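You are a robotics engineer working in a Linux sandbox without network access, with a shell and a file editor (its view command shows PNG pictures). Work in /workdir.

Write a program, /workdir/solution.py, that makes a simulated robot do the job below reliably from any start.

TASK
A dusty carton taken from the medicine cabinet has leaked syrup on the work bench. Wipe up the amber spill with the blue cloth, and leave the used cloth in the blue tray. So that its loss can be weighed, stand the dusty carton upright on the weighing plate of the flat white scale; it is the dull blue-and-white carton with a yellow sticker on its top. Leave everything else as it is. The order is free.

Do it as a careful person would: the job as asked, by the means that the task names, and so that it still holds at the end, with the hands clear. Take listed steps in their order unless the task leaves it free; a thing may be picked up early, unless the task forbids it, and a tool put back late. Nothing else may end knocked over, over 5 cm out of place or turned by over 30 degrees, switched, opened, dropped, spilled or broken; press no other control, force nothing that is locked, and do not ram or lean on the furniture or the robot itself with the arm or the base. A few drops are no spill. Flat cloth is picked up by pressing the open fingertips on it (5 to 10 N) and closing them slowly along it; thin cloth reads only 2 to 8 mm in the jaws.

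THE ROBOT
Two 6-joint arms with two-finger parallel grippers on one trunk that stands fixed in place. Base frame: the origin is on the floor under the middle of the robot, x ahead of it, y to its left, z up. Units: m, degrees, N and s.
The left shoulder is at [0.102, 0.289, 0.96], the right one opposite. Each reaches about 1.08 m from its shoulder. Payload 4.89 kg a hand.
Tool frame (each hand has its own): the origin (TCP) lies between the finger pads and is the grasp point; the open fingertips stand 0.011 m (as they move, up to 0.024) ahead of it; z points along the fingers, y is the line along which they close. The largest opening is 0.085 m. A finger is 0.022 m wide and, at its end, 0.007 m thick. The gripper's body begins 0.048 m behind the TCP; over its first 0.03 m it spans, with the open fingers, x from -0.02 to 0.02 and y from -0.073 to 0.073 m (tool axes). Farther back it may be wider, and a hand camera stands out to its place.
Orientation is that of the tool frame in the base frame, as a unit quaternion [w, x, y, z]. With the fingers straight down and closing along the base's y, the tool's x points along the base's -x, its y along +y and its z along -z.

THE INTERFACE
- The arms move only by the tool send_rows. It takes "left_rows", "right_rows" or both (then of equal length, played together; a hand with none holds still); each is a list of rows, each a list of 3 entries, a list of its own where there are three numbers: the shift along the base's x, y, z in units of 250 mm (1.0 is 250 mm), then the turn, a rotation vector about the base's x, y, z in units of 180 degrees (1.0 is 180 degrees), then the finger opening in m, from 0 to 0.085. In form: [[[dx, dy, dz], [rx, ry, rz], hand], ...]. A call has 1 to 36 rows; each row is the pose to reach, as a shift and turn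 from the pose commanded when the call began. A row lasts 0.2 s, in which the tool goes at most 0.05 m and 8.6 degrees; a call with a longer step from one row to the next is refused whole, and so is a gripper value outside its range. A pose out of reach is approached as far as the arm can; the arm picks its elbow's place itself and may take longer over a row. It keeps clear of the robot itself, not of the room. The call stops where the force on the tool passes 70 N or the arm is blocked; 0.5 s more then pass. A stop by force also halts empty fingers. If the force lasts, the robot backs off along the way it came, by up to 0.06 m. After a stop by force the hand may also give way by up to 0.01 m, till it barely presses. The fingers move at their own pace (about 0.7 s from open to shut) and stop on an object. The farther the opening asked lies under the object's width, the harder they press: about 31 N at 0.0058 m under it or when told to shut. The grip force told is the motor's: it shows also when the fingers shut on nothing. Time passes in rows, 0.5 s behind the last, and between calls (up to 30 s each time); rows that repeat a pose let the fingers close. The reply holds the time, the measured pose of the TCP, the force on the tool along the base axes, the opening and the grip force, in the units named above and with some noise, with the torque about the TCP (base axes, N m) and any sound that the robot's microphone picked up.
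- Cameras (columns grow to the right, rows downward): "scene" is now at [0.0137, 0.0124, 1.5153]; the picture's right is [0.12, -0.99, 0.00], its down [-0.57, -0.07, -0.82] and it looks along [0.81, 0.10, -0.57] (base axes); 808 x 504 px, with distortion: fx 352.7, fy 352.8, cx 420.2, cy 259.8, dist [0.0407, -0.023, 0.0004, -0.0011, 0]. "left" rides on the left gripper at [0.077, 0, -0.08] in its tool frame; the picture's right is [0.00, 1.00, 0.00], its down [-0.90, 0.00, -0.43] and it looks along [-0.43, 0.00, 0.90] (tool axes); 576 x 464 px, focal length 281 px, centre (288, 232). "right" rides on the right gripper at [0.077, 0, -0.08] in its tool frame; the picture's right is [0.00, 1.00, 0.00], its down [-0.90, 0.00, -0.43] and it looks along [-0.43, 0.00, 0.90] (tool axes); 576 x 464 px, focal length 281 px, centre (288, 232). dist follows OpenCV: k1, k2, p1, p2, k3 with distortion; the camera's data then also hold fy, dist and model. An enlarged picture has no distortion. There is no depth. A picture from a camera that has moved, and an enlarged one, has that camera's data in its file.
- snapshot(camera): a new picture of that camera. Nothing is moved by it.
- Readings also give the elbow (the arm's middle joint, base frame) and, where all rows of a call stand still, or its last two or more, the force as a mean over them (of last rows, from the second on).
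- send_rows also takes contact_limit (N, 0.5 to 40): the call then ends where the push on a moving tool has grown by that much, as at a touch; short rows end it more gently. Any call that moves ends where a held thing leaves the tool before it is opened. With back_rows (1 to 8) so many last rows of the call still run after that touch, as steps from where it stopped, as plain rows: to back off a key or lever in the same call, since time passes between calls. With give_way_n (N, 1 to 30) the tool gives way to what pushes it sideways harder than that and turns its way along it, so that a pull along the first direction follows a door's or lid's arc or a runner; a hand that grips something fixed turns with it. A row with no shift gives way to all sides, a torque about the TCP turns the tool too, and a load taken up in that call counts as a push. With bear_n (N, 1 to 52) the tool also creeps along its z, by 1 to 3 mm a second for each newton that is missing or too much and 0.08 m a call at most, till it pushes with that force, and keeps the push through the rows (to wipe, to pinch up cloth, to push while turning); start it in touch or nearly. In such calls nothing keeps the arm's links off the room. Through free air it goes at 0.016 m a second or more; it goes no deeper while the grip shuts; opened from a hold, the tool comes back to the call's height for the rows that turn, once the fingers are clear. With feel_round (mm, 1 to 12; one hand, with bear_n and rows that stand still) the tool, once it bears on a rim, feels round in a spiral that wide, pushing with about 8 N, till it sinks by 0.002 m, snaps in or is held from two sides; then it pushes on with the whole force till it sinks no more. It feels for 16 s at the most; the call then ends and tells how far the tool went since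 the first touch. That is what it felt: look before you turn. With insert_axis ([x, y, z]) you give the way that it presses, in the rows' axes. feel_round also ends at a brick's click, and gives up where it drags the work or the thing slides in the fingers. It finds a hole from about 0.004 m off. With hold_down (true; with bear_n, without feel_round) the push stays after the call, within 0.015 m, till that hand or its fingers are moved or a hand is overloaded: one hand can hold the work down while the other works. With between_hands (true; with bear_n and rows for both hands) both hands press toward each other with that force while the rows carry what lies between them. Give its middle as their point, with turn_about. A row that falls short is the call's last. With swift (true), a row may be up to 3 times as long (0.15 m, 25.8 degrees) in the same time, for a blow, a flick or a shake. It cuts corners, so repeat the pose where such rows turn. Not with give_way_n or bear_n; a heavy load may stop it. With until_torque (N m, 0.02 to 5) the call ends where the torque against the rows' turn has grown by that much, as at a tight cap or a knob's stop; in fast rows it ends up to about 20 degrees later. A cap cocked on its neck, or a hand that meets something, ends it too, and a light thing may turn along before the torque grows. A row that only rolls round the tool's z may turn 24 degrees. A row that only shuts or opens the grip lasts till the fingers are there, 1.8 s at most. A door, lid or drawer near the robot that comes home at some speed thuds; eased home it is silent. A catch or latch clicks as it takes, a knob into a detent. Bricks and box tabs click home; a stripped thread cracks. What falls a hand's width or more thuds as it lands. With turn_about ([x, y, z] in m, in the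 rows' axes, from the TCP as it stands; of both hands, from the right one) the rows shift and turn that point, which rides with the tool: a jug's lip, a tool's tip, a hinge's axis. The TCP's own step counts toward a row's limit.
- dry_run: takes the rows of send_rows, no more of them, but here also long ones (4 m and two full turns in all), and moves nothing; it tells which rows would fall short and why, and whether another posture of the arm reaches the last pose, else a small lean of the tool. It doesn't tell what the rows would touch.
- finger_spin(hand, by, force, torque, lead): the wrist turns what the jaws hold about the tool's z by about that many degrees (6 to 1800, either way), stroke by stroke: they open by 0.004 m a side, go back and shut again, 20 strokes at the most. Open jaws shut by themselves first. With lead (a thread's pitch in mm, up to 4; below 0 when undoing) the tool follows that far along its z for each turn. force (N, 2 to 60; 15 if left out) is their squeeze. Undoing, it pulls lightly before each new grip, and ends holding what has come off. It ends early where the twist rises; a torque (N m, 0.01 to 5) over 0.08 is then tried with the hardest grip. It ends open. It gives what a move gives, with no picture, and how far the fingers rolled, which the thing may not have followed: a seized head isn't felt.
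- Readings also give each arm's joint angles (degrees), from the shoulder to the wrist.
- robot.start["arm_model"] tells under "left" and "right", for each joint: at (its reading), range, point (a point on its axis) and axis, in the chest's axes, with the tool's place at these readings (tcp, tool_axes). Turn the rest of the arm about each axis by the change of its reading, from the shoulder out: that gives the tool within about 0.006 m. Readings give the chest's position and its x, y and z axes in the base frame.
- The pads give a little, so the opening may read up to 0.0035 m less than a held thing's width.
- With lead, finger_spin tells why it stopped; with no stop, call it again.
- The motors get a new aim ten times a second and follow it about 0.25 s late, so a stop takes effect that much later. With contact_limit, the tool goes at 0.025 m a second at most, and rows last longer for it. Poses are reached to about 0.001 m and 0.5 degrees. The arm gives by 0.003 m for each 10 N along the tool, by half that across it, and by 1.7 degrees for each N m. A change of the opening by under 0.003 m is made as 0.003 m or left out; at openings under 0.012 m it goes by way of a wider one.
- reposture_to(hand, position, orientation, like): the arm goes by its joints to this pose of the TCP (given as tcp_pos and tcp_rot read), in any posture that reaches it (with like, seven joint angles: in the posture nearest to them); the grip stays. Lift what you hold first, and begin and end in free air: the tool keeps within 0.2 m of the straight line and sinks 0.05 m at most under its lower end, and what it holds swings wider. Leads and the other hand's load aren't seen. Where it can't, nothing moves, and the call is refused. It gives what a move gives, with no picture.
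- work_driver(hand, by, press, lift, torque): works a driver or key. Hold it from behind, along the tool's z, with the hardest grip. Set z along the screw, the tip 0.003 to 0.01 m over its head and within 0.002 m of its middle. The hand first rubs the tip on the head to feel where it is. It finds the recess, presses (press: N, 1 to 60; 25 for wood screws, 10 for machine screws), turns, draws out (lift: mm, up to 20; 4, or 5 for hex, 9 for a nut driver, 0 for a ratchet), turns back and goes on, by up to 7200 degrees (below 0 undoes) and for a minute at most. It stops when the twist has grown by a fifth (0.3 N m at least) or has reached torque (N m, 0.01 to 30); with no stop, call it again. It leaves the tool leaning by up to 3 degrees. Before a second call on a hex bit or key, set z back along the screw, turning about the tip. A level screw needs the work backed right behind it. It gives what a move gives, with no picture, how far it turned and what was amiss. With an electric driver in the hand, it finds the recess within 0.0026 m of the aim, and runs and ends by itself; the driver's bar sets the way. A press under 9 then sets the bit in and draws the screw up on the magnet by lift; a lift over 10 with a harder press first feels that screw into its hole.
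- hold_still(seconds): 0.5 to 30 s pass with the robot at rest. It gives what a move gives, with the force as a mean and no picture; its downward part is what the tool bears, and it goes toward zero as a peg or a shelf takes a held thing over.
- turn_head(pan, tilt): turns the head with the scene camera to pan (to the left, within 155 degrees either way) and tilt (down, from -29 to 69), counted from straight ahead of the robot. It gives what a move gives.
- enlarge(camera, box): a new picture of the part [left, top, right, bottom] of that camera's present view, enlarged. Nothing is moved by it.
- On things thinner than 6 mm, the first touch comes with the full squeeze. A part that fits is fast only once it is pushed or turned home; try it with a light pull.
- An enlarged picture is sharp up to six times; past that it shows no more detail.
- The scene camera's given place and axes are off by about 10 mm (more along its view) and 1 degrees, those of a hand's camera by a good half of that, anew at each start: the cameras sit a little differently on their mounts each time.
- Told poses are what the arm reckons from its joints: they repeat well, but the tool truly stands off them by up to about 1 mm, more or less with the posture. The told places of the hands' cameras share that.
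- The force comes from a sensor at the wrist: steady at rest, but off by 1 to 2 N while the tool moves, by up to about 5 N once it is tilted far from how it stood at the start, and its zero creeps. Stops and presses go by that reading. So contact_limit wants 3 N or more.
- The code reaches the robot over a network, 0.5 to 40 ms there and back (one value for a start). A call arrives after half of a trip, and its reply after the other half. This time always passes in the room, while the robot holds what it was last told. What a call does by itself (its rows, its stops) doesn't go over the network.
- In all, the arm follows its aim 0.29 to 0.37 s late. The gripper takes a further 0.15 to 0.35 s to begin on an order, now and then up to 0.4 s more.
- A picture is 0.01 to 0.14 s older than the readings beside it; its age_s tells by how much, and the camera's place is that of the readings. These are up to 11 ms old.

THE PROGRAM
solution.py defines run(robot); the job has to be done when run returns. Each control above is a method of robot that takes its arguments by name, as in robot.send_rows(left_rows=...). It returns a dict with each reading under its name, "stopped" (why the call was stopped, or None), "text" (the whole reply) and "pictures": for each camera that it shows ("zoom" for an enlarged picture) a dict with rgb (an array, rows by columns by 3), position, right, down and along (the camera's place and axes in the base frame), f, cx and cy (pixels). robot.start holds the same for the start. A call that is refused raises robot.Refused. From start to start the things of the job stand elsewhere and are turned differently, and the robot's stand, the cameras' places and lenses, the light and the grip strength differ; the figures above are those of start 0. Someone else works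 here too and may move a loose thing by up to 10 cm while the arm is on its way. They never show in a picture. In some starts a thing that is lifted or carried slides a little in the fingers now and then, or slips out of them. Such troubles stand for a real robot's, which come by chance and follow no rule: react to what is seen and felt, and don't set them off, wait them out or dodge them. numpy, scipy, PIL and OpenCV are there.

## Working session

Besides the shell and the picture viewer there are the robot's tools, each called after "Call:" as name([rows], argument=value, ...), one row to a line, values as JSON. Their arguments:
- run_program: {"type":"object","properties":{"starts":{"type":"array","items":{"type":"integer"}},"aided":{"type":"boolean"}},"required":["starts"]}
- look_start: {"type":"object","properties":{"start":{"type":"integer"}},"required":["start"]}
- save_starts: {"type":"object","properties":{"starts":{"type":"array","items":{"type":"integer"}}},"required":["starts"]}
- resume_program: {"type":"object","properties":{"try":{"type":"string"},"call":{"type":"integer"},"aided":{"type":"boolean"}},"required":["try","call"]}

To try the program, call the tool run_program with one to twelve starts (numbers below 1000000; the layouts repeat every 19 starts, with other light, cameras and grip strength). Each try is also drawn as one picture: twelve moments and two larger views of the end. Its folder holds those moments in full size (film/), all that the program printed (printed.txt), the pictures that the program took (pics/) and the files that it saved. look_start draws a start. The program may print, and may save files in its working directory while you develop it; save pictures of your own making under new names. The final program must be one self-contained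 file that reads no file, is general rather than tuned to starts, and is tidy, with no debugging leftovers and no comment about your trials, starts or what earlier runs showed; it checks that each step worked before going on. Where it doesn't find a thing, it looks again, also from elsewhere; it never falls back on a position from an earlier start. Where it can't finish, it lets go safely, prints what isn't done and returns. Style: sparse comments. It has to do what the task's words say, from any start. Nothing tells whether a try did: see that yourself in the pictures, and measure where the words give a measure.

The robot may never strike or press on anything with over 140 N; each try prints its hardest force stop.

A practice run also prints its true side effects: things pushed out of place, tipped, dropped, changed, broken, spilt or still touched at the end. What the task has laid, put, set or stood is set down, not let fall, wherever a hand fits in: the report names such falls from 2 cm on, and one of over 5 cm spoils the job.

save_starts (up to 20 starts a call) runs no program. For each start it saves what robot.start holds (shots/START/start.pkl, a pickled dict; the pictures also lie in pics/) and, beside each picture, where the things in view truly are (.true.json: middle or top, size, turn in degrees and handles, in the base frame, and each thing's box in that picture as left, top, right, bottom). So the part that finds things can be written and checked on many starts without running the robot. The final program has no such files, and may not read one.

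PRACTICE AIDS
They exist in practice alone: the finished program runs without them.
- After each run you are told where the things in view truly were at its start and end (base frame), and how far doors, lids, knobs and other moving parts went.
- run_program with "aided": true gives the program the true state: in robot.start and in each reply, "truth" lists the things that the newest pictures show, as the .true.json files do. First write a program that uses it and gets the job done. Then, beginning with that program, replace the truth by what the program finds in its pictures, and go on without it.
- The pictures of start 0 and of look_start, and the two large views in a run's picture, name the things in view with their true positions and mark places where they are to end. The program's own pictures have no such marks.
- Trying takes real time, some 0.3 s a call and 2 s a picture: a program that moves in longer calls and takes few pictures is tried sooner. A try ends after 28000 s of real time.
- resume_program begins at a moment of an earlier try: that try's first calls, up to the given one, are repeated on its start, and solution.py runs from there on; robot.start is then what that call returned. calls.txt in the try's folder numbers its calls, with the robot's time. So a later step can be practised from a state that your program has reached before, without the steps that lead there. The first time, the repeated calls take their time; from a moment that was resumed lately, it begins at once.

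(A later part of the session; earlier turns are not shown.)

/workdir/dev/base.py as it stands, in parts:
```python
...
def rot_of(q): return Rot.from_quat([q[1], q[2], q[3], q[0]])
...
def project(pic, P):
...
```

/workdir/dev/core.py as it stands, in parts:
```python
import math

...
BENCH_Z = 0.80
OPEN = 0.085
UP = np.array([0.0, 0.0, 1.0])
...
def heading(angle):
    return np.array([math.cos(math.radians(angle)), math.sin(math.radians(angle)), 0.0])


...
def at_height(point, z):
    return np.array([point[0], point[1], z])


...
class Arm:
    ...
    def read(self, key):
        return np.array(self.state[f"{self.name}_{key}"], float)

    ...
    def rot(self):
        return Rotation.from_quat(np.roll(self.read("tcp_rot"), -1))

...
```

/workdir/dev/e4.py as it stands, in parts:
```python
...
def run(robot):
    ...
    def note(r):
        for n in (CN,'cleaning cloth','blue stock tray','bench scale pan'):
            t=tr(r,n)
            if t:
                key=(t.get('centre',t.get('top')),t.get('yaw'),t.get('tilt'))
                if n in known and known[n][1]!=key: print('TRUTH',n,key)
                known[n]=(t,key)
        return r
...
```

View /workdir/dev/a.png

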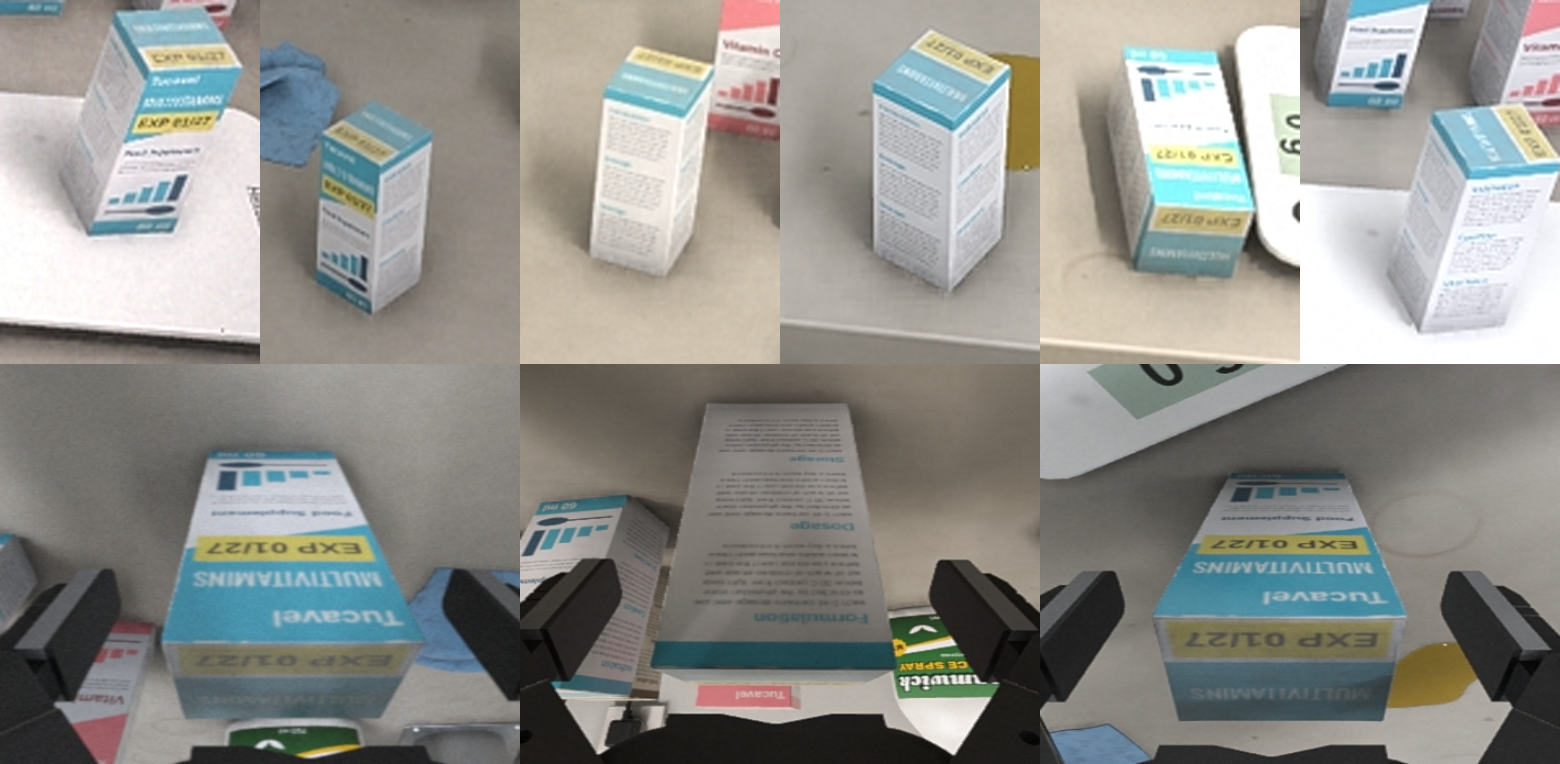

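```bash
cd /workdir; cat > dev/stat1.py <<'E'
import pickle,cv2,numpy as np
from scipy import optimize, ndimage
exec(open('dev/base.py').read())
CN='multivitamin carton dated'
def feats(rgb):
    x=np.log(cv2.GaussianBlur(rgb.astype(np.float32),(0,0),0.8)+4)
    w=x[...,0]-x[...,2]; g=x[...,1]-(x[...,0]+x[...,2])/2; l=x.mean(-1)
    m=(l>4.2)&(l<5.45)&(np.abs(w)<0.4)&(np.abs(g)<0.12)
    return np.dstack([w-np.median(w[m]),g-np.median(g[m]),l-np.median(l[m])]),np.median(w[m]),np.median(g[m])
a=np.arange(-0.02575,0.026,0.001); A,B=np.meshgrid(a,a); A=A.ravel();B=B.ravel()
ins=(abs(A)<0.0225)&(abs(B)<0.0225); blue=ins&(A<0.0062); yel=(A>0.0077)&(A<0.021)&(abs(B)<0.021)
tpl=-1.0*blue+0.8*yel
def pts(v):
    c,s=np.cos(v[3]),np.sin(v[3]); return np.stack([v[0]+c*A-s*B,v[1]+s*A+c*B,np.full_like(A,v[2])],-1)
def samp(F,p,P):
    uv=project(p,P).astype(np.float32)-0.5
    return cv2.remap(F,uv[None,:,0],uv[None,:,1],cv2.INTER_LINEAR)[0]
res={}
for s in [0,1,2,3,4,5,6,7,8,10,12,14]:
  for t in ('c_low0','c_high','s_zoom'):
    p,T,st=pickle.load(open(f'runs/005_start{s}/{t}.pkl','rb'))
    F,w0,g0=feats(p['rgb']); c=T[CN]['centre']; v0=np.array([c[0],c[1],0.91,np.radians(T[CN]['yaw']-90)])
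    f=lambda v:-np.corrcoef(np.clip(samp(F,p,pts(v))[:,0],-0.5,0.4),tpl)[0,1]
    r=0.06 if t=='s_zoom' else 0.02
    G=[v0+[dx,dy,0,0] for dx in np.arange(-r,r,0.004) for dy in np.arange(-r,r,0.004)]
    v=min(G,key=f)
    for k in range(2):
        v=optimize.minimize(f,v,method='Nelder-Mead',options=dict(initial_simplex=v+np.vstack([np.zeros(4),np.diag([0.003,0.003,0.008,0.05])]),xatol=1e-5,fatol=1e-5)).x
    S=samp(F,p,pts(v))
    print(s,t,'ncc %.2f'%-f(v),np.round((v-v0)*[1000,1000,1000,57.3],1),'blue',np.round(np.median(S[blue],0),2),'yel',np.round(np.median(S[yel],0),2),'wb %.2f %.2f'%(w0,g0))
    res[s,t]=v-v0
pickle.dump(res,open('dev/res.pkl','wb'))
tiles=[]
for s in [0,2,3,4,5,8]:
    p,T,st=pickle.load(open(f'runs/005_start{s}/c_low0.pkl','rb'))
    n='left' if s in(7,8) else 'right'
    R=rot_of(st[n+'_tcp_rot']); P=np.array(st[n+'_tcp_pos'])
    p=dict(p); p['position']=p['position']-res[s,'c_low0'][:3]
    X,Z=np.meshgrid(np.arange(-0.02,0.02,0.0002),np.arange(0.02,-0.02,-0.0002))
    col=[]
    for y in (-0.0425,0.0425):
        uv=project(p,R.apply(np.stack([X,np.full_like(X,y),Z],-1).reshape(-1,3))+P).reshape(*X.shape,2).astype(np.float32)-0.5
        im=cv2.remap(p['rgb'],uv[...,0],uv[...,1],cv2.INTER_CUBIC)[:,:,::-1].copy()
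        cv2.rectangle(im,(45,45),(155,220),(0,0,255),1); col.append(im)
    tiles.append(np.vstack(col))
cv2.imwrite('dev/a.png',np.hstack(tiles))
E
python3 dev/stat1.py
```

```text
0 c_low0 ncc 0.90 [ 5.4 -2.9 -2.5  2.5] blue [-0.44  0.09  0.06] yel [0.25 0.11 0.08] wb 0.09 0.00
0 c_high ncc 0.95 [ 5.2 -2.9 -2.7  2. ] blue [-0.42  0.09  0.04] yel [0.25 0.11 0.07] wb 0.08 0.00
0 s_zoom ncc 0.78 [-32.  -18.6  -3.9   7.2] blue [-0.41  0.09  0.11] yel [0.22 0.09 0.17] wb 0.06 -0.00
1 c_low0 ncc 0.92 [  5.1   1.8 -13.9   1.3] blue [-0.44  0.09 -0.04] yel [ 0.24  0.11 -0.04] wb 0.10 0.00
1 c_high ncc 0.95 [  6.3   1.9 -15.9   0.7] blue [-0.42  0.09 -0.1 ] yel [ 0.26  0.11 -0.11] wb 0.09 0.00
1 s_zoom ncc 0.89 [ 71.   -2.8 -61.5   0.5] blue [-0.39  0.08  0.19] yel [0.21 0.09 0.24] wb -0.01 0.01
2 c_low0 ncc 0.92 [ 2.8  3.3  6.2 -0.4] blue [-0.43  0.09 -0.03] yel [0.25 0.11 0.02] wb 0.12 0.02
2 c_high ncc 0.95 [4.3 5.1 2.3 0.1] blue [-0.43  0.09 -0.06] yel [0.25 0.11 0.03] wb 0.11 0.02
2 s_zoom ncc 0.91 [ 62.8  -0.1 -49.7   0.9] blue [-0.4   0.08  0.13] yel [0.23 0.1  0.18] wb 0.13 0.01
3 c_low0 ncc 0.91 [-2.3 -6.6 -4.3  1. ] blue [-0.46  0.09  0.01] yel [0.26 0.11 0.03] wb 0.18 0.02
3 c_high ncc 0.95 [-1.6 -5.8 -6.   1.1] blue [-0.43  0.09 -0.01] yel [ 0.27  0.11 -0.01] wb 0.18 0.02
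3 s_zoom ncc 0.84 [ 97.3  -8.  -72.   -1.1] blue [-0.4   0.08  0.16] yel [0.23 0.1  0.18] wb 0.13 0.01
4 c_low0 ncc 0.92 [-0.8  2.6  0.3  1.3] blue [-0.45  0.1  -0.06] yel [ 0.28  0.12 -0.09] wb 0.08 0.00
4 c_high ncc 0.95 [-1.3  3.5 -2.2  1.1] blue [-0.42  0.09 -0.03] yel [ 0.26  0.11 -0.03] wb 0.08 0.00
4 s_zoom ncc 0.82 [-66.5 -18.6  70.3   9.6] blue [-0.42  0.09  0.14] yel [0.21 0.09 0.19] wb 0.07 0.01
5 c_low0 ncc 0.90 [ 1.4 -1.5 -0.3  0.4] blue [-0.42  0.09  0.03] yel [0.25 0.11 0.13] wb 0.17 0.02
5 c_high ncc 0.94 [-4.6 -2.4  5.3 -0.7] blue [-0.42  0.09 -0.05] yel [0.26 0.11 0.06] wb 0.17 0.02
5 s_zoom ncc 0.89 [ 83.  -11.2 -44.9  -0.3] blue [-0.37  0.08  0.13] yel [0.21 0.1  0.17] wb 0.10 -0.01
6 c_low0 ncc 0.88 [-6.9  1.4  7.7  2. ] blue [-0.42  0.09 -0.01] yel [0.24 0.11 0.05] wb 0.15 0.01
6 c_high ncc 0.94 [-6.2  1.2 10.5  1.9] blue [-0.41  0.09  0.  ] yel [ 0.24  0.11 -0.  ] wb 0.15 0.01
6 s_zoom ncc 0.79 [54.6 -8.9 -2.3 -1.8] blue [-0.25  0.05  0.11] yel [0.39 0.11 0.03] wb 0.13 0.01
7 c_low0 ncc 0.91 [ 12.3  -6.3 -33.   -0.3] blue [-0.4   0.08 -0.12] yel [0.25 0.11 0.  ] wb 0.19 -0.01
7 c_high ncc 0.93 [ 12.3  -7.2 -43.   -0. ] blue [-0.4   0.09  0.04] yel [0.26 0.11 0.09] wb 0.19 -0.01
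7 s_zoom ncc 0.89 [ 118.6   19.5 -104.9    0. ] blue [-0.37  0.08  0.05] yel [0.2  0.1  0.09] wb 0.10 0.00
8 c_low0 ncc 0.91 [ 4.  -3.8  2.2  0.4] blue [-0.42  0.1  -0.11] yel [ 0.26  0.11 -0.08] wb 0.05 -0.00
8 c_high ncc 0.91 [ 5.  -3.7 -3.5  0. ] blue [-0.42  0.1  -0.03] yel [0.27 0.11 0.03] wb 0.05 -0.00
8 s_zoom ncc 0.87 [  0.4 -18.4  -3.8  -2.9] blue [-0.41  0.09  0.07] yel [0.22 0.1  0.12] wb 0.09 -0.01
10 c_low0 ncc 0.92 [  9.    5.8 -11.1  -0. ] blue [-0.41  0.09 -0.01] yel [0.25 0.11 0.05] wb 0.04 0.01
10 c_high ncc 0.93 [ 12.2   5.6 -21.7   0.3] blue [-0.4   0.09 -0.1 ] yel [ 0.25  0.11 -0.04] wb 0.04 0.00
10 s_zoom ncc 0.94 [56.1  1.1 -0.5  1.5] blue [-0.36  0.07  0.14] yel [0.16 0.08 0.19] wb 0.12 -0.01
12 c_low0 ncc 0.83 [-10.1   0.2   1.9  -0. ] blue [-0.36  0.08 -0.25] yel [ 0.22  0.09 -0.18] wb 0.15 0.01
12 c_high ncc 0.86 [-12.3   5.1   8.8   0. ] blue [-0.33  0.09 -0.13] yel [ 0.3   0.1  -0.04] wb 0.09 0.01
12 s_zoom ncc 0.82 [-34.8   3.3  33.5   5.3] blue [-0.39  0.07  0.15] yel [0.15 0.08 0.19] wb 0.17 0.02
14 c_low0 ncc 0.92 [  8.5   4.5 -14.1  -0.3] blue [-0.46  0.1  -0.08] yel [ 0.3   0.13 -0.12] wb 0.06 0.01
14 c_high ncc 0.93 [  8.3   3.1 -19.9  -0.1] blue [-0.43  0.1  -0.09] yel [ 0.28  0.12 -0.11] wb 0.06 0.01
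14 s_zoom ncc 0.88 [114.6 -41.1 -71.6  -1.8] blue [-0.38  0.08  0.17] yel [0.21 0.09 0.22] wb 0.10 0.01
```

View /workdir/dev/a.png

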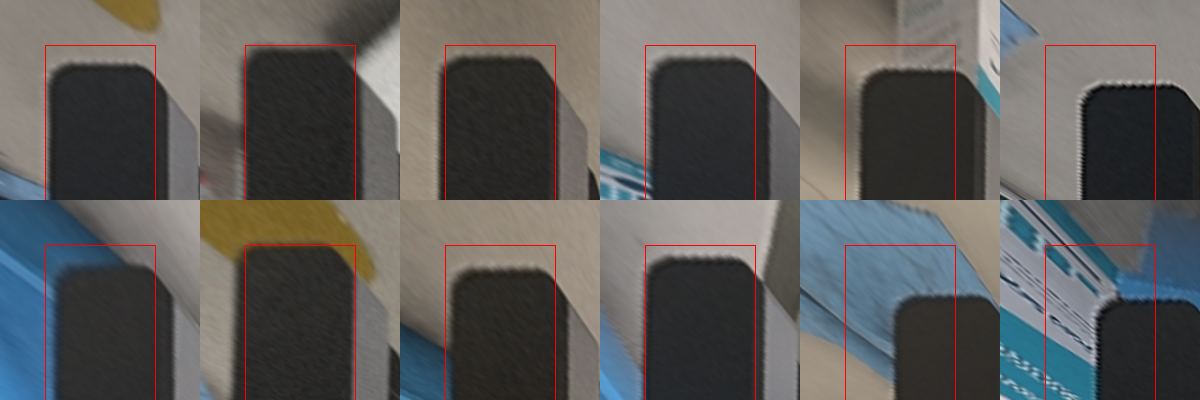

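```bash
cd /workdir; python3 - <<'E'
import pickle,numpy as np
exec(open('dev/base.py').read())
for s in (0,1,7,8,12):
    d=pickle.load(open(f'shots/{s}/start.pkl','rb'))
    for n in ('left','right'):
        p=d['pictures'][n]; R=rot_of(d[n+'_tcp_rot']); print(s,n,np.round(R.inv().apply(p['position']-d[n+'_tcp_pos']),4),p['f'],p['age_s'],end=' | ')
    p=d['pictures']['scene']; print(p['rgb'].shape,p['f'],p['position'],p.get('model'))
for t in ('c_high','c_low0','c_around','c_held','c_placed','tray'):
    p,T,st=pickle.load(open(f'runs/005_start7/{t}.pkl','rb')); R=rot_of(st['left_tcp_rot']); print(t,np.round(R.inv().apply(p['position']-st['left_tcp_pos']),4),p['age_s'])
print(sorted((round(pickle.load(open(f'shots/{s}/start.pkl','rb'))['pictures']['scene']['f'])) for s in range(19)))
E
cat > dev/vis.py <<'E'


class View:
    """A picture with its camera. Colours are log ratios against the picture's own grey:
    warm (red over blue), green (over the other two) and light."""

    def __init__(self, picture, correction=np.zeros(3)):
        self.picture = picture
        self.axes = np.array([picture["right"], picture["down"], picture["along"]])
        self.origin = picture["position"] + correction @ self.axes
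        self.size = np.array(picture["rgb"].shape[1::-1])
        red, green, blue = cv2.split(np.log(cv2.GaussianBlur(picture["rgb"].astype(np.float32), (0, 0), 0.8) + 4))
        colours = np.dstack([red - blue, green - (red + blue) / 2, (red + green + blue) / 3])
        grey = (np.abs(colours[..., 2] - 4.8) < 0.65) & (np.abs(colours[..., 0] - 0.05) < 0.3) & (np.abs(colours[..., 1]) < 0.08)
        self.colours = colours - np.median(colours[grey] if grey.any() else colours.reshape(-1, 3), axis=0)

    def project(self, points):
        x, y, z = np.moveaxis((points - self.origin) @ self.axes.T, -1, 0)
        x, y = x / np.maximum(z, 1e-3), y / np.maximum(z, 1e-3)
        if "dist" in self.picture:
            k1, k2, p1, p2, k3 = self.picture["dist"]
            r2 = np.minimum(x * x + y * y, 3.0)
            k = 1 + r2 * (k1 + r2 * (k2 + r2 * k3))
            x, y = x * k + 2 * p1 * x * y + p2 * (r2 + 2 * x * x), y * k + p1 * (r2 + 2 * y * y) + 2 * p2 * x * y
        f = self.picture["f"]
        return np.stack([self.picture["cx"] + f * x, self.picture["cy"] + self.picture.get("fy", f) * y], -1)

    def sees(self, points, border=0):
        pixels = self.project(points)
        return np.all((pixels > border) & (pixels < self.size - border), axis=-1)

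    def sample(self, points, image=None):
        """The image (by default the colours) at a two-dimensional array of points in the room."""
        pixels = (self.project(points) - 0.5).astype(np.float32)
        return cv2.remap(self.colours if image is None else image, pixels, None, cv2.INTER_LINEAR)


def grid(*axes):
    return np.stack(np.meshgrid(*axes, indexing="ij"), -1)


def span(half, step):
    count = round(half / step)
    return np.arange(-count, count + 1) * step


def camera_correction(arm, pictures):
    """How far the hand camera sits off its told place, in its own axes, from where the open fingertips show.
    The pictures share the fingers but not the background; the last one is of the present pose."""
    view = View(pictures[-1])
    light = np.max([View(picture).colours[..., 2] for picture in pictures], axis=0)
    light = np.clip(light, -1.1, -0.4)
    edge = [((-0.011, z), (-1, 0)) for z in np.arange(-0.016, 0.0071, 0.0015)]
    edge += [((x, 0.011), (0, 1)) for x in np.arange(-0.007, 0.0071, 0.001)]
    edge += [((0.0098, 0.0098), (0.7, 0.7)), ((-0.0098, 0.0098), (-0.7, 0.7))] * 4
    rim = np.array([(x, side * arm.width / 2, z) for (x, z), _ in edge for side in (-1, 1)])
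    outward = np.array([(x, 0, z) for _, (x, z) in edge for _ in (-1, 1)])
    best = np.zeros(3)
    for reach, step, gap in ((0.024, 0.0016, 0.003), (0.003, 0.0003, 0.0015)):
        shifts = best + grid(span(reach, step), span(reach, step), span(reach, step)).reshape(-1, 3) * [0.8, 0.8, 1.8]
        inner, outer = (view.sample(arm.pos + arm.rot.apply(rim + sign * gap * outward) - (shifts @ view.axes)[:, None], light)
                        for sign in (-1, 1))
        contrast = (outer - inner).mean(axis=1)
        best = shifts[np.argmax(contrast)]
    return best, contrast.max()
E
cat > dev/load.py <<'E'
import pickle,types,sys,os,glob,time
exec(open('/workdir/dev/core.py').read()); exec(open('/workdir/dev/vis.py').read())
CN='multivitamin carton dated'
def get(run,t): return pickle.load(open(f'/workdir/runs/{run}/{t}.pkl','rb'))
def startof(s): return pickle.load(open(f'/workdir/shots/{s}/start.pkl','rb'))
def armof(s,n,st): return Arm(types.SimpleNamespace(start=startof(s)),n,st)
S12=[0,1,2,3,4,5,6,7,8,10,12,14]
E
cat > dev/t1.py <<'E'
exec(open('/workdir/dev/load.py').read())
res=pickle.load(open('dev/res.pkl','rb')); C={}
for s in S12:
    n='left' if s in(7,8) else 'right'; d=startof(s)
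    out=[]
    for t in ('c_high','c_low0'):
        p,T,st=get(f'005_start{s}',t)
        c,q=camera_correction(armof(s,n,st),[d['pictures'][n],p]); out+=[np.round(c*1000,1),round(float(q),2)]
    C[s,n]=c
    c0,q=camera_correction(armof(s,n,d),[d['pictures'][n]])
    print(s,*out,np.round(c0*1000,1),'%.2f'%q,'truth',np.round(-View(p).axes@res[s,'c_low0'][:3]*1000,1))
    if n=='right':
        p,T,st=get(f'005_start{s}','spill'); C[s,'left']=camera_correction(armof(s,'left',st),[d['pictures']['left'],p])[0]
pickle.dump(C,open('dev/C.pkl','wb'))
E
time python3 dev/t1.py
```

```text
0 left [ 0.0778  0.0005 -0.0798] 280.9 0.043 | 0 right [ 0.0774  0.0008 -0.0788] 280.9 0.028 | (504, 808, 3) 352.7 [0.0137 0.0124 1.5153] radial
1 left [ 0.0776  0.0001 -0.0798] 280.9 0.045 | 1 right [ 0.0774  0.0009 -0.079 ] 280.9 0.027 | (504, 808, 3) 383.5 [2.7000e-03 5.0000e-04 1.4933e+00] radial
7 left [ 0.0735 -0.0006 -0.0739] 280.9 0.042 | 7 right [ 0.0765 -0.0009 -0.0792] 280.9 0.033 | (504, 808, 3) 347.0 [0.     0.0032 1.4898] radial
8 left [ 0.0775  0.0001 -0.0799] 280.9 0.115 | 8 right [ 0.0775  0.0008 -0.0792] 280.9 0.115 | (504, 808, 3) 360.6 [0.0128 0.0233 1.5181] radial
12 left [ 0.0772 -0.0006 -0.0797] 280.9 0.021 | 12 right [ 0.0778 -0.0003 -0.079 ] 280.9 0.023 | (504, 808, 3) 390.8 [0.0173 0.0126 1.5261] radial
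c_high [ 0.0734 -0.0005 -0.0737] 0.027
c_low0 [ 0.0734 -0.0002 -0.0735] 0.041
c_around [ 0.0734  0.0001 -0.0735] 0.044
c_held [ 0.0734  0.0001 -0.0737] 0.031
c_placed [ 0.0734 -0.0006 -0.0736] 0.027
tray [ 0.0733 -0.0002 -0.0741] 0.055
[333, 337, 342, 347, 347, 347, 351, 353, 361, 372, 373, 380, 384, 387, 391, 394, 402, 421, 430]
0 [ 4.9 -2.3  1.3] 0.62 [ 5.1 -2.   1.3] 0.62 [ 5.1 -1.3  1.3] 0.60 truth [ 5.4 -1.5 -3.5]
1 [ -2.1   1.3 -11.5] 0.57 [ -2.6   1.5 -12.1] 0.58 [ -2.6   1.3 -11.5] 0.57 truth [ -2.5   1.7 -14.5]
2 [-2.3 -7.7  4.7] 0.66 [-2.3 -7.2  4.1] 0.68 [-2.6 -7.4  4.1] 0.64 truth [-2.5 -5.9  4.1]
3 [4.1 5.8 2.3] 0.64 [3.8 5.3 2.9] 0.64 [3.4 5.1 1.8] 0.64 truth [ 4.3  6.9 -1.4]
4 [-2.1 -2.8  2.3] 0.66 [-1.8 -2.6  2.3] 0.66 [-2.3 -2.3  2.9] 0.65 truth [-1.9 -1.9 -0.6]
5 [0.2 1.4 9.9] 0.67 [0.  1.8 9.2] 0.69 [-0.2  1.6  9.7] 0.69 truth [ 1.5 -1.1 -0.8]
6 [-0.6  1.5 13.9] 0.7 [-0.8  1.5 13.3] 0.69 [-1.   1.8 13.9] 0.69 truth [-0.7  2.9 10. ]
7 [ -0.8   7.9 -19.6] 0.59 [ -1.    7.7 -19.6] 0.59 [ -0.5   7.9 -19.1] 0.58 truth [ -1.9   8.  -34.8]
8 [ 2.8 -0.5 12.1] 0.66 [ 3.3 -0.5 12.1] 0.67 [ 3.3 -0.5 12.1] 0.66 truth [ 3.9 -4.5 -0.5]
10 [-6.6  1.8 -1.3] 0.63 [-6.6  2.1 -1.6] 0.63 [-6.6  1.5 -1.8] 0.60 truth [ -6.5  -0.5 -14. ]
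12 [ 1.   5.1 -6.8] 0.65 [ 1.   5.1 -6.8] 0.65 [ 0.5  4.6 -7.6] 0.64 truth [3.2 3.8 9.1]
14 [ 4.1  1.  -4. ] 0.61 [ 4.4  1.  -4. ] 0.63 [ 4.9  0.  -4.5] 0.61 truth [  5.1  -1.3 -16.2]
real	0m19.860s
user	0m15.836s
sys	0m5.398s
```

```bash
cd /workdir; cat > dev/t2.py <<'E'
exec(open('/workdir/dev/load.py').read())
C=pickle.load(open('dev/C.pkl','rb')); o=[]
for s,t,k in ((10,'c_around',0),(14,'c_around',0),(7,'c_around',0),(12,'c_around',2),(0,'c_around',3),(5,'c_around',1)):
    n='left' if s in(7,8) else 'right'
    p,T,st=get(f'005_start{s}',t); v=View(p,C[s,n]); c=np.array(T[CN]['centre']); a=T[CN]['yaw']-90+90*k
    g=grid(np.arange(0.065,-0.065,-0.00033333),np.arange(-0.03,0.03,0.00033333))
    P=c+0.0225*heading(a)+g[...,:1]*UP+g[...,1:]*heading(a+90)
    im=v.sample(P,p['rgb'])[:,:,::-1].copy()
    for z in range(0,111,10): cv2.line(im,(0,30+z*3),(12,30+z*3),(0,0,255),1)
    cv2.rectangle(im,(22,30),(157,360),(0,0,255),1); o.append(im)
tops=[]
for s in (0,5,10):
    p,T,st=get(f'005_start{s}','c_low0'); v=View(p,C[s,'right']); c=np.array(T[CN]['centre']); a=T[CN]['yaw']-90
    g=grid(np.arange(-0.0325,0.0325,0.00033333),np.arange(-0.03,0.03,0.00033333))
    im=v.sample(c+0.055*UP+g[...,:1]*heading(a)+g[...,1:]*heading(a+90),p['rgb'])[:,:,::-1].copy(); cv2.rectangle(im,(22,30),(157,165),(0,0,255),1); tops.append(im[:195])
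o.append(np.vstack(tops[:2])); o=[x[:390] for x in o]
cv2.imwrite('dev/a.png',np.hstack(o))
E
python3 dev/t2.py
```

```text
(no output)
```

View /workdir/dev/a.png

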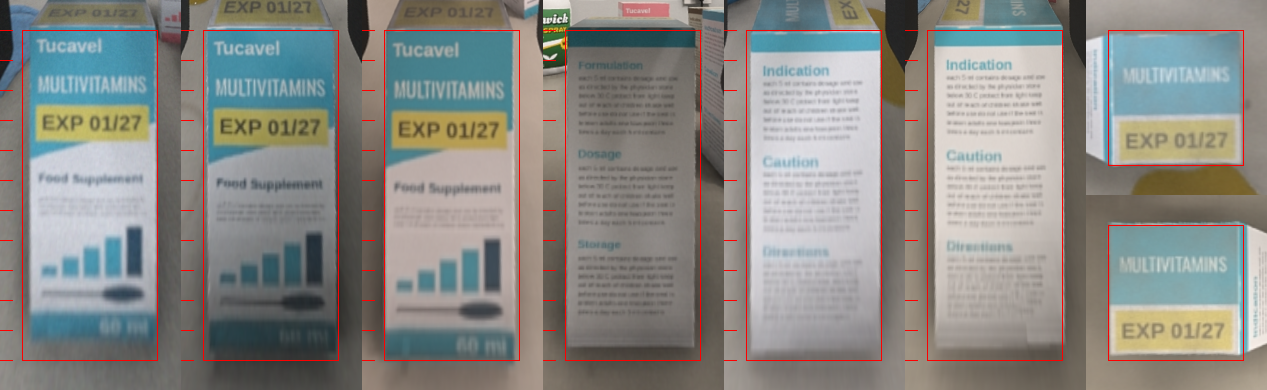

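```bash
cd /workdir; cat > dev/t3.py <<'E'
exec(open('/workdir/dev/load.py').read())
C=pickle.load(open('dev/C.pkl','rb'))
def st_(v,c,r,z):
    P=np.array(at_height(c,z))+np.pad(grid(span(r,0.002),span(r,0.002)),((0,0),(0,0),(0,1)))
    S=v.sample(P).reshape(-1,3); return ' '.join('%5.2f/%5.2f/%5.2f'%tuple(np.percentile(S[:,k],[10,50,90])) for k in range(2))+' l%5.2f'%np.median(S[:,2])
for s in (0,4,6,7,12):
    p,T,st=get(f'005_start{s}','cloth'); v=View(p,C[s,'left']); print(s,'cloth hand ',st_(v,T['cleaning cloth']['centre'],0.025,0.815))
    p,T,st=get(f'005_start{s}','tray'); v=View(p,C[s,'left']); print(s,'tray hand  ',st_(v,T['blue stock tray']['centre'],0.09,0.85))
    p,T,st=get(f'005_start{s}','s_zoom2'); v=View(p); print(s,'tray scene ',st_(v,T['blue stock tray']['centre'],0.05,0.83))
o=[]
for s,t in ((7,'s_zoom'),(12,'s_zoom'),(6,'cloth'),(12,'tray')):
    p,T,st=get(f'005_start{s}',t); v=View(p); w,g,l=cv2.split(v.colours)
    ratio=g/np.maximum(-w,0.05)
    a=cv2.applyColorMap(np.clip(-w/1.6*255,0,255).astype(np.uint8),cv2.COLORMAP_TURBO)
    b=cv2.applyColorMap(np.clip(ratio/0.4*255,0,255).astype(np.uint8),cv2.COLORMAP_TURBO); b[w>-0.25]=0
    o.append(cv2.resize(np.hstack([p['rgb'][:,:,::-1],a,b]),(1500,330),interpolation=cv2.INTER_AREA))
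cv2.imwrite('dev/a.png',np.vstack(o))
E
python3 dev/t3.py
```

```text
0 cloth hand  -0.58/-0.54/-0.46  0.02/ 0.03/ 0.05 l-0.34
0 tray hand   -1.10/-1.03/-0.97  0.13/ 0.16/ 0.18 l-0.20
0 tray scene  -1.19/-1.11/-1.05  0.17/ 0.19/ 0.20 l-0.24
4 cloth hand  -0.57/-0.52/-0.45  0.02/ 0.03/ 0.04 l-0.31
4 tray hand   -1.09/-1.02/-0.93  0.11/ 0.16/ 0.18 l-0.14
4 tray scene  -1.16/-1.09/-1.03  0.17/ 0.19/ 0.21 l-0.15
6 cloth hand  -0.57/-0.53/-0.46  0.02/ 0.03/ 0.04 l-0.31
6 tray hand   -1.17/-1.01/-0.96  0.12/ 0.15/ 0.18 l-0.18
6 tray scene  -1.10/-1.06/-1.01  0.16/ 0.18/ 0.19 l-0.23
7 cloth hand  -0.57/-0.53/-0.46  0.02/ 0.03/ 0.04 l-0.29
7 tray hand   -1.11/-1.02/-0.94  0.11/ 0.15/ 0.18 l-0.21
7 tray scene  -1.19/-1.11/-1.06  0.16/ 0.19/ 0.21 l-0.27
12 cloth hand  -0.58/-0.54/-0.46  0.02/ 0.03/ 0.04 l-0.33
12 tray hand   -1.21/-1.04/-0.98  0.12/ 0.16/ 0.19 l-0.22
12 tray scene  -1.13/-1.08/-1.02  0.16/ 0.18/ 0.19 l-0.11
```

View /workdir/dev/a.png

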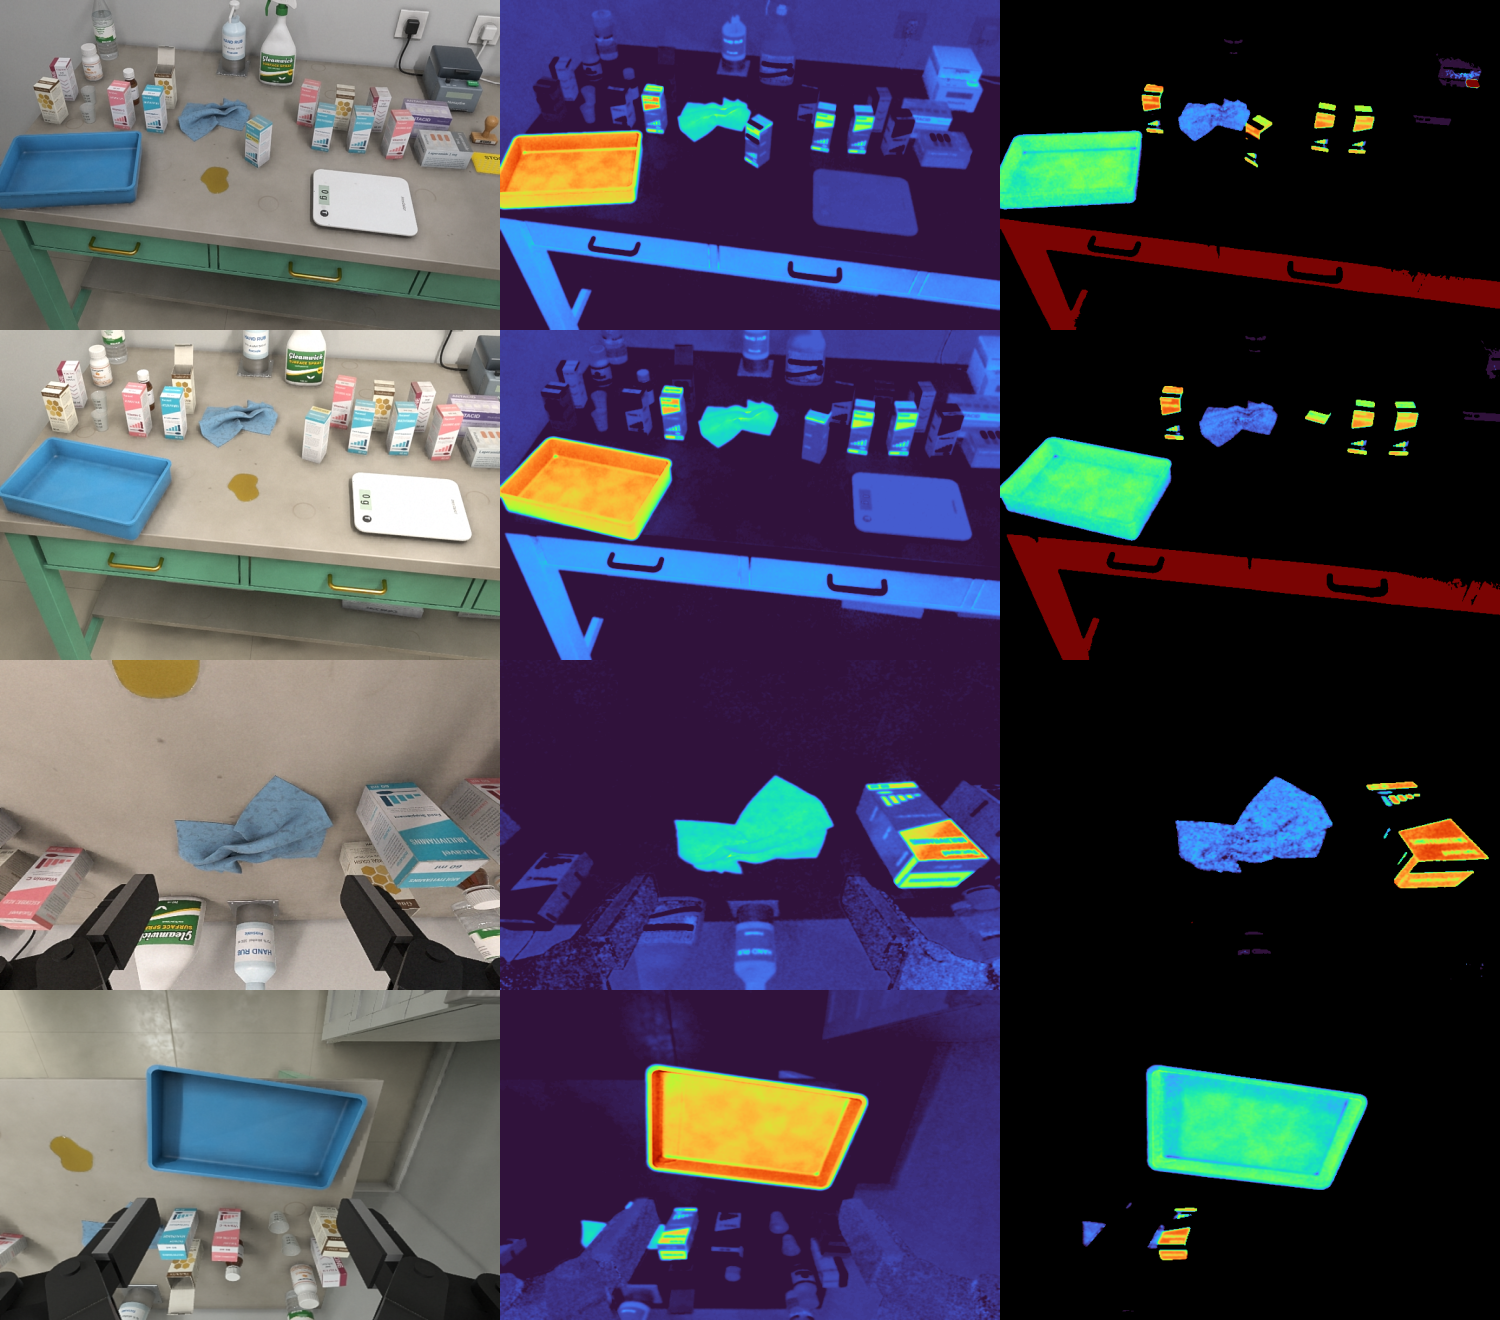

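```bash
cd /workdir; cat >> dev/vis.py <<'E'


Place = namedtuple("Place", "pos yaw score")


def ramp(value, low, high):
    return np.clip((value - low) / (high - low), 0, 1)


def patch(centre, reach, step):
    """A level square of points round `centre`."""
    return centre + grid(span(reach, step), span(reach, step), [0.0])[:, :, 0]


def turned(points, yaw):
    return points @ np.array([heading(yaw), heading(yaw + 90), UP])


def is_amber(colours):
    warm, green, light = np.moveaxis(colours, -1, 0)
    return (warm > 0.6) & (green > 0.2 * warm) & (light + warm / 2 - green / 3 < 0.22)


def is_cloth(colours):
    warm, green, light = np.moveaxis(colours, -1, 0)
    return (warm < -0.28) & (warm > -0.82) & (green < -0.125 * warm) & (green > -0.03) & (light > -1.4)


def is_tray(colours):
    warm, green, _ = np.moveaxis(colours, -1, 0)
    return (warm < -0.78) & (green > 0.06) & (green < -0.24 * warm)


def blobs(mask, points, least):
    """The connected parts of at least `least` square metres as lists of points, largest first."""
    labels, count = ndimage.label(mask)
    areas = np.bincount(labels.ravel())[1:] * np.linalg.norm(points[0, 1] - points[0, 0]) ** 2
    return [points[labels == index + 1] for index in np.argsort(-areas) if areas[index] >= least]


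def find_blob(view, test, centre, reach, least):
    step = 0.002
    points = patch(centre, reach, step)
    mask = ndimage.binary_closing(test(view.sample(points)))
    found = blobs(ndimage.binary_opening(mask, iterations=4) , points, least)
    if not found:
        return None
    return min(blobs(mask, points, least), key=lambda part: np.abs(part - found[0][0]).sum(axis=1).min())


def carton_model():
    """Points on and just round the faces of the carton (origin at the top's middle, x toward the sticker),
    with their face's normal, the normal of a face that would hide them, and their print: 1 yellow, -1 blue."""
    half, parts = CARTON_SIDE / 2, []
    across = np.arange(-half - 0.00225, half + 0.003, 0.0015)
    a, b = grid(across, across).reshape(-1, 2).T
    beyond = np.column_stack([np.sign(a) * (abs(a) > half), np.sign(b) * (abs(b) > half), 0 * a])
    ink = 1.0 * ((a > 0.007) & (a < 0.021) & (abs(b) < 0.021)) - (a < 0.006)
    parts.append((np.column_stack([a, b, 0 * a]), UP + 0 * beyond, beyond, ink))
    depths = np.r_[np.arange(0.0007, 0.045, 0.0014), np.arange(0.047, CARTON_HEIGHT, 0.005)]
    b, down = grid(across, depths).reshape(-1, 2).T
    for side in range(4):
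        ink = -1.0 * (down < 0.0056)
        if side == 0:
            ink = -1.0 * ((down < 0.038 - b / 4) | (down > 0.098) | ((down < 0.082) & (down > 0.073 - b / 3)))
            ink[(abs(down - 0.032) < 0.006) & (abs(b) < 0.0185)] = 1
        normal, right = heading(90 * side), heading(90 * side + 90)
        beyond = np.outer(np.sign(b) * (abs(b) > half), right)
        parts.append((half * normal + np.outer(b, right) - np.outer(down, UP), normal + 0 * beyond, beyond, ink))
    points, normals, beyond, ink = (np.concatenate(column) for column in zip(*parts))
    edges = np.abs(beyond).sum(axis=1)
    return [column[edges < 1.2] for column in (points, normals, beyond, ink * (edges == 0))]


CARTON_MODEL = carton_model()


def carton_print(view):
    warm, green, _ = cv2.split(view.colours)
    yellow = ramp(warm, 0.0, 0.2) * ramp(green, 0.02, 0.07) * ramp(warm, 1.15, 0.9)
    blue = ramp(-warm, 0.12, 0.38) * ramp(green / np.maximum(-warm, 0.1), 0.08, 0.15)
    return yellow - blue


def carton_matcher(view, image, pos, yaw):
    """A function that scores places near this one by how well the picture shows the carton there."""
    points, normals, beyond, ink = CARTON_MODEL
    sight = turned(view.origin - pos, -yaw) - points
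    weight = np.sum(sight * normals, axis=1) / np.linalg.norm(sight, axis=1)
    shown = (weight > 0.1) & (np.sum(sight * beyond, axis=1) <= 0) & view.sees(pos + turned(points, yaw), 4)
    points, weight, ink = points[shown], weight[shown], ink[shown]
    total = weight @ ink ** 2

    def score(pos, yaw):
        if total < 60:
            return 0.0
        return 1 - weight @ (view.sample((pos + turned(points, yaw))[None], image)[0] - ink) ** 2 / total

    return score


def fit_carton(view, image, place, with_height):
    steps = np.array([[0.003, 0, 0, 0], [0, 0.003, 0, 0], [0, 0, 0, 5.0]])
    if with_height:
        sight = place.pos - view.origin
        steps = np.vstack([steps, np.r_[0.04 * sight, 0]])
    pose = np.r_[place.pos, place.yaw]
    for _ in range(2):
        score = carton_matcher(view, image, pose[:3], pose[3])
        result = optimize.minimize(lambda v: -score(pose[:3] + v @ steps[:, :3], pose[3] + v @ steps[:, 3]),
                                   np.zeros(len(steps)), method="Nelder-Mead",
                                   options=dict(initial_simplex=np.eye(len(steps) + 1, len(steps), -1), xatol=0.03, fatol=1e-3))
        pose = pose + result.x @ steps
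    return Place(pose[:3], pose[3], -result.fun)


def find_carton(view, centre, reach, with_height=False):
    """The standing carton whose top lies at about the height of `centre`, or None."""
    image, step = carton_print(view), 0.002
    points = patch(centre, reach, step)
    plan = view.sample(points, image)
    yellow = ndimage.gaussian_filter(np.maximum(plan, 0), 2.5)
    blue = ndimage.maximum_filter(ndimage.gaussian_filter(np.maximum(-plan, 0), 3), 21)
    promise = yellow * blue
    peaks = np.argwhere((promise == ndimage.maximum_filter(promise, 7)) & (promise > 0.12))
    guesses = []
    for row, column in sorted(peaks, key=lambda peak: -promise[tuple(peak)])[:14]:
        tries = []
        for yaw in range(0, 360, 20):
            for aside in (-0.011, 0, 0.011):
                pos = points[row, column] - 0.014 * heading(yaw) + aside * heading(yaw + 90)
                tries.append(Place(pos, yaw, carton_matcher(view, image, pos, yaw)(pos, yaw)))
        guesses.append(max(tries, key=lambda place: place.score))
    fits = [fit_carton(view, image, guess, with_height) for guess in sorted(guesses, key=lambda place: -place.score)[:3]]
    best = max(fits, key=lambda place: place.score, default=None)
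    return best if best and best.score > CARTON_SCORE else None


def find_rectangle(view, image, size, centre, reach, known=None):
    """The place of a level rectangle inside whose outline `image` is higher than outside. Yaw is its long way."""
    half = np.array([*size, 0]) / 2
    along = np.linspace(-0.85, 0.85, 14)
    sides = [(sign * np.eye(3)[axis], np.eye(3)[1 - axis]) for axis in (0, 1) for sign in (-1, 1)]
    outward = np.repeat([normal for normal, _ in sides], len(along), axis=0)
    rim = np.concatenate([half * (normal + np.outer(along, way)) for normal, way in sides])
    if known is not None:
        image = np.where(known, image, np.nan)
    best = Place(centre, 0.0, 0.0)
    for reach, step, swing, turn, gap in ((reach, 0.01, 90, 6, 0.01), (0.012, 0.002, 6, 1.5, 0.004)):
        places, tries = patch(best.pos, reach, step).reshape(-1, 1, 3), []
        for yaw in best.yaw + span(swing, turn):
            inner, outer = (places + turned(rim + sign * gap * outward, yaw) for sign in (-1, 1))
            rise = np.nan_to_num(view.sample(inner, image) - view.sample(outer, image)) * view.sees(outer, 2)
            score = np.clip(rise, -1, 1).mean(axis=1)
            tries.append(Place(places[np.argmax(score), 0], yaw, score.max()))
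        best = max(tries, key=lambda place: place.score)
    return best
E
sed -i 's/^import math$/import math\nfrom collections import namedtuple/; s/^OPEN = 0.085$/OPEN = 0.085\nCARTON_SIDE, CARTON_HEIGHT = 0.045, 0.11\nCARTON_SCORE = 0.2/' dev/core.py
cat > dev/t4.py <<'E'
exec(open('/workdir/dev/load.py').read())
C=pickle.load(open('dev/C.pkl','rb'))
def err(f,T):
    if f is None: return 'None'
    c=np.array(T[CN]['centre'])+0.055*UP
    return '%.2f [%4.0f %4.0f %4.0f] %4.1f'%(f.score,*((f.pos-c)*1000),(f.yaw-T[CN]['yaw']+90+180)%360-180)
for s in S12:
    n='left' if s in(7,8) else 'right'; out=[]; t0=time.time()
    for t in ('s_zoom','s_zoom2','c_high','c_low0','c_placed'):
        p,T,st=get(f'005_start{s}',t)
        if t[0]=='s': f=find_carton(View(p),np.array([0.85,0.05,0.91]),0.45)
        else: f=find_carton(View(p,C[s,n]),np.array(T[CN]['centre'])+[0.02,0.02,0.055],0.15,True)
        out.append(err(f,T))
    print('%2d'%s,' | '.join(out),'%.1fs'%(time.time()-t0))
E
python3 dev/t4.py
```

```text
 0 0.77 [ -34  -18    0]  1.7 | 0.90 [  -4  -21  -18]  2.9 | 0.95 [   3    2  -10]  0.9 | 0.94 [   3    1   -6]  1.1 | 0.96 [   2    1   -7]  0.9 2.7s
 1 0.89 [  -6    4    0]  1.7 | 0.91 [  13    1  -18]  1.5 | 0.95 [   5   -0  -10] -0.4 | 0.95 [   4   -0   -6] -0.2 | 0.96 [   4    1   -7] -0.0 2.7s
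 2 0.85 [   6   -1    0] -0.4 | 0.81 [  31   -7  -18]  0.4 | 0.94 [   2    2  -10]  0.9 | 0.95 [   3    1   -5]  0.1 | 0.95 [   3    2   -6]  0.2 2.2s
 3 0.91 [  15  -12    0]  0.4 | 0.90 [  17  -23    0]  0.6 | 0.95 [   3    2  -11]  0.0 | 0.94 [   3    1   -7]  0.1 | 0.97 [   3    1   -9]  0.8 2.4s
 4 0.87 [  14  -11    0]  2.5 | 0.87 [  41  -28  -18]  2.1 | 0.95 [   1    3  -11] -0.2 | 0.96 [   1    2   -5] -0.2 | 0.96 [   3    1   -7]  0.3 2.3s
 5 0.88 [  13   -4    0] -1.6 | 0.81 [  11   -4    0] -0.4 | 0.95 [   3   -2   -7]  0.2 | 0.96 [   2   -2   -4]  0.1 | 0.95 [   4    0   -7]  0.5 2.7s
 6 0.85 [ -24   10    0]  2.0 | 0.90 [  -1    5  -18]  1.3 | 0.95 [   4   -0   -7]  0.9 | 0.92 [   3   -0   -5]  0.8 | 0.96 [   3    1   -4]  0.4 2.9s
 7 0.80 [ -27    7    0] -1.3 | 0.81 [  -9    8  -18] -0.0 | 0.84 [   0    0   -5] -0.3 | 0.82 [   0    1    0]  0.2 | 0.82 [   1    0   -4]  0.7 2.5s
 8 0.91 [  -6  -19    0] -2.1 | 0.91 [  11  -26  -18] -2.6 | 0.95 [   5   -0   -6]  0.1 | 0.95 [   4   -1   -3] -0.0 | 0.96 [   3   -3   -3] -0.7 3.5s
10 0.69 [  51    1    0]  2.5 | 0.57 [  72  -23  -18]  1.7 | 0.86 [   4   -1   -4] -0.0 | 0.87 [   2   -1    1]  0.1 | 0.86 [   3    0   -2] -0.1 3.6s
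12 0.87 [  19    2    0]  2.2 | 0.58 [-106   21   33] 176.3 | 0.90 [   5   -1   -3] -0.3 | 0.92 [   2   -0   -0] -0.5 | 0.84 [ -26    8  -54] -1.3 3.4s
14 0.81 [  13  -22    0] -0.5 | 0.73 [  33  -34  -18] -1.1 | 0.89 [   2    2   -8] -0.5 | 0.87 [   2    1   -2] -0.0 | 0.88 [   3   -0   -4]  0.3 3.3s
```

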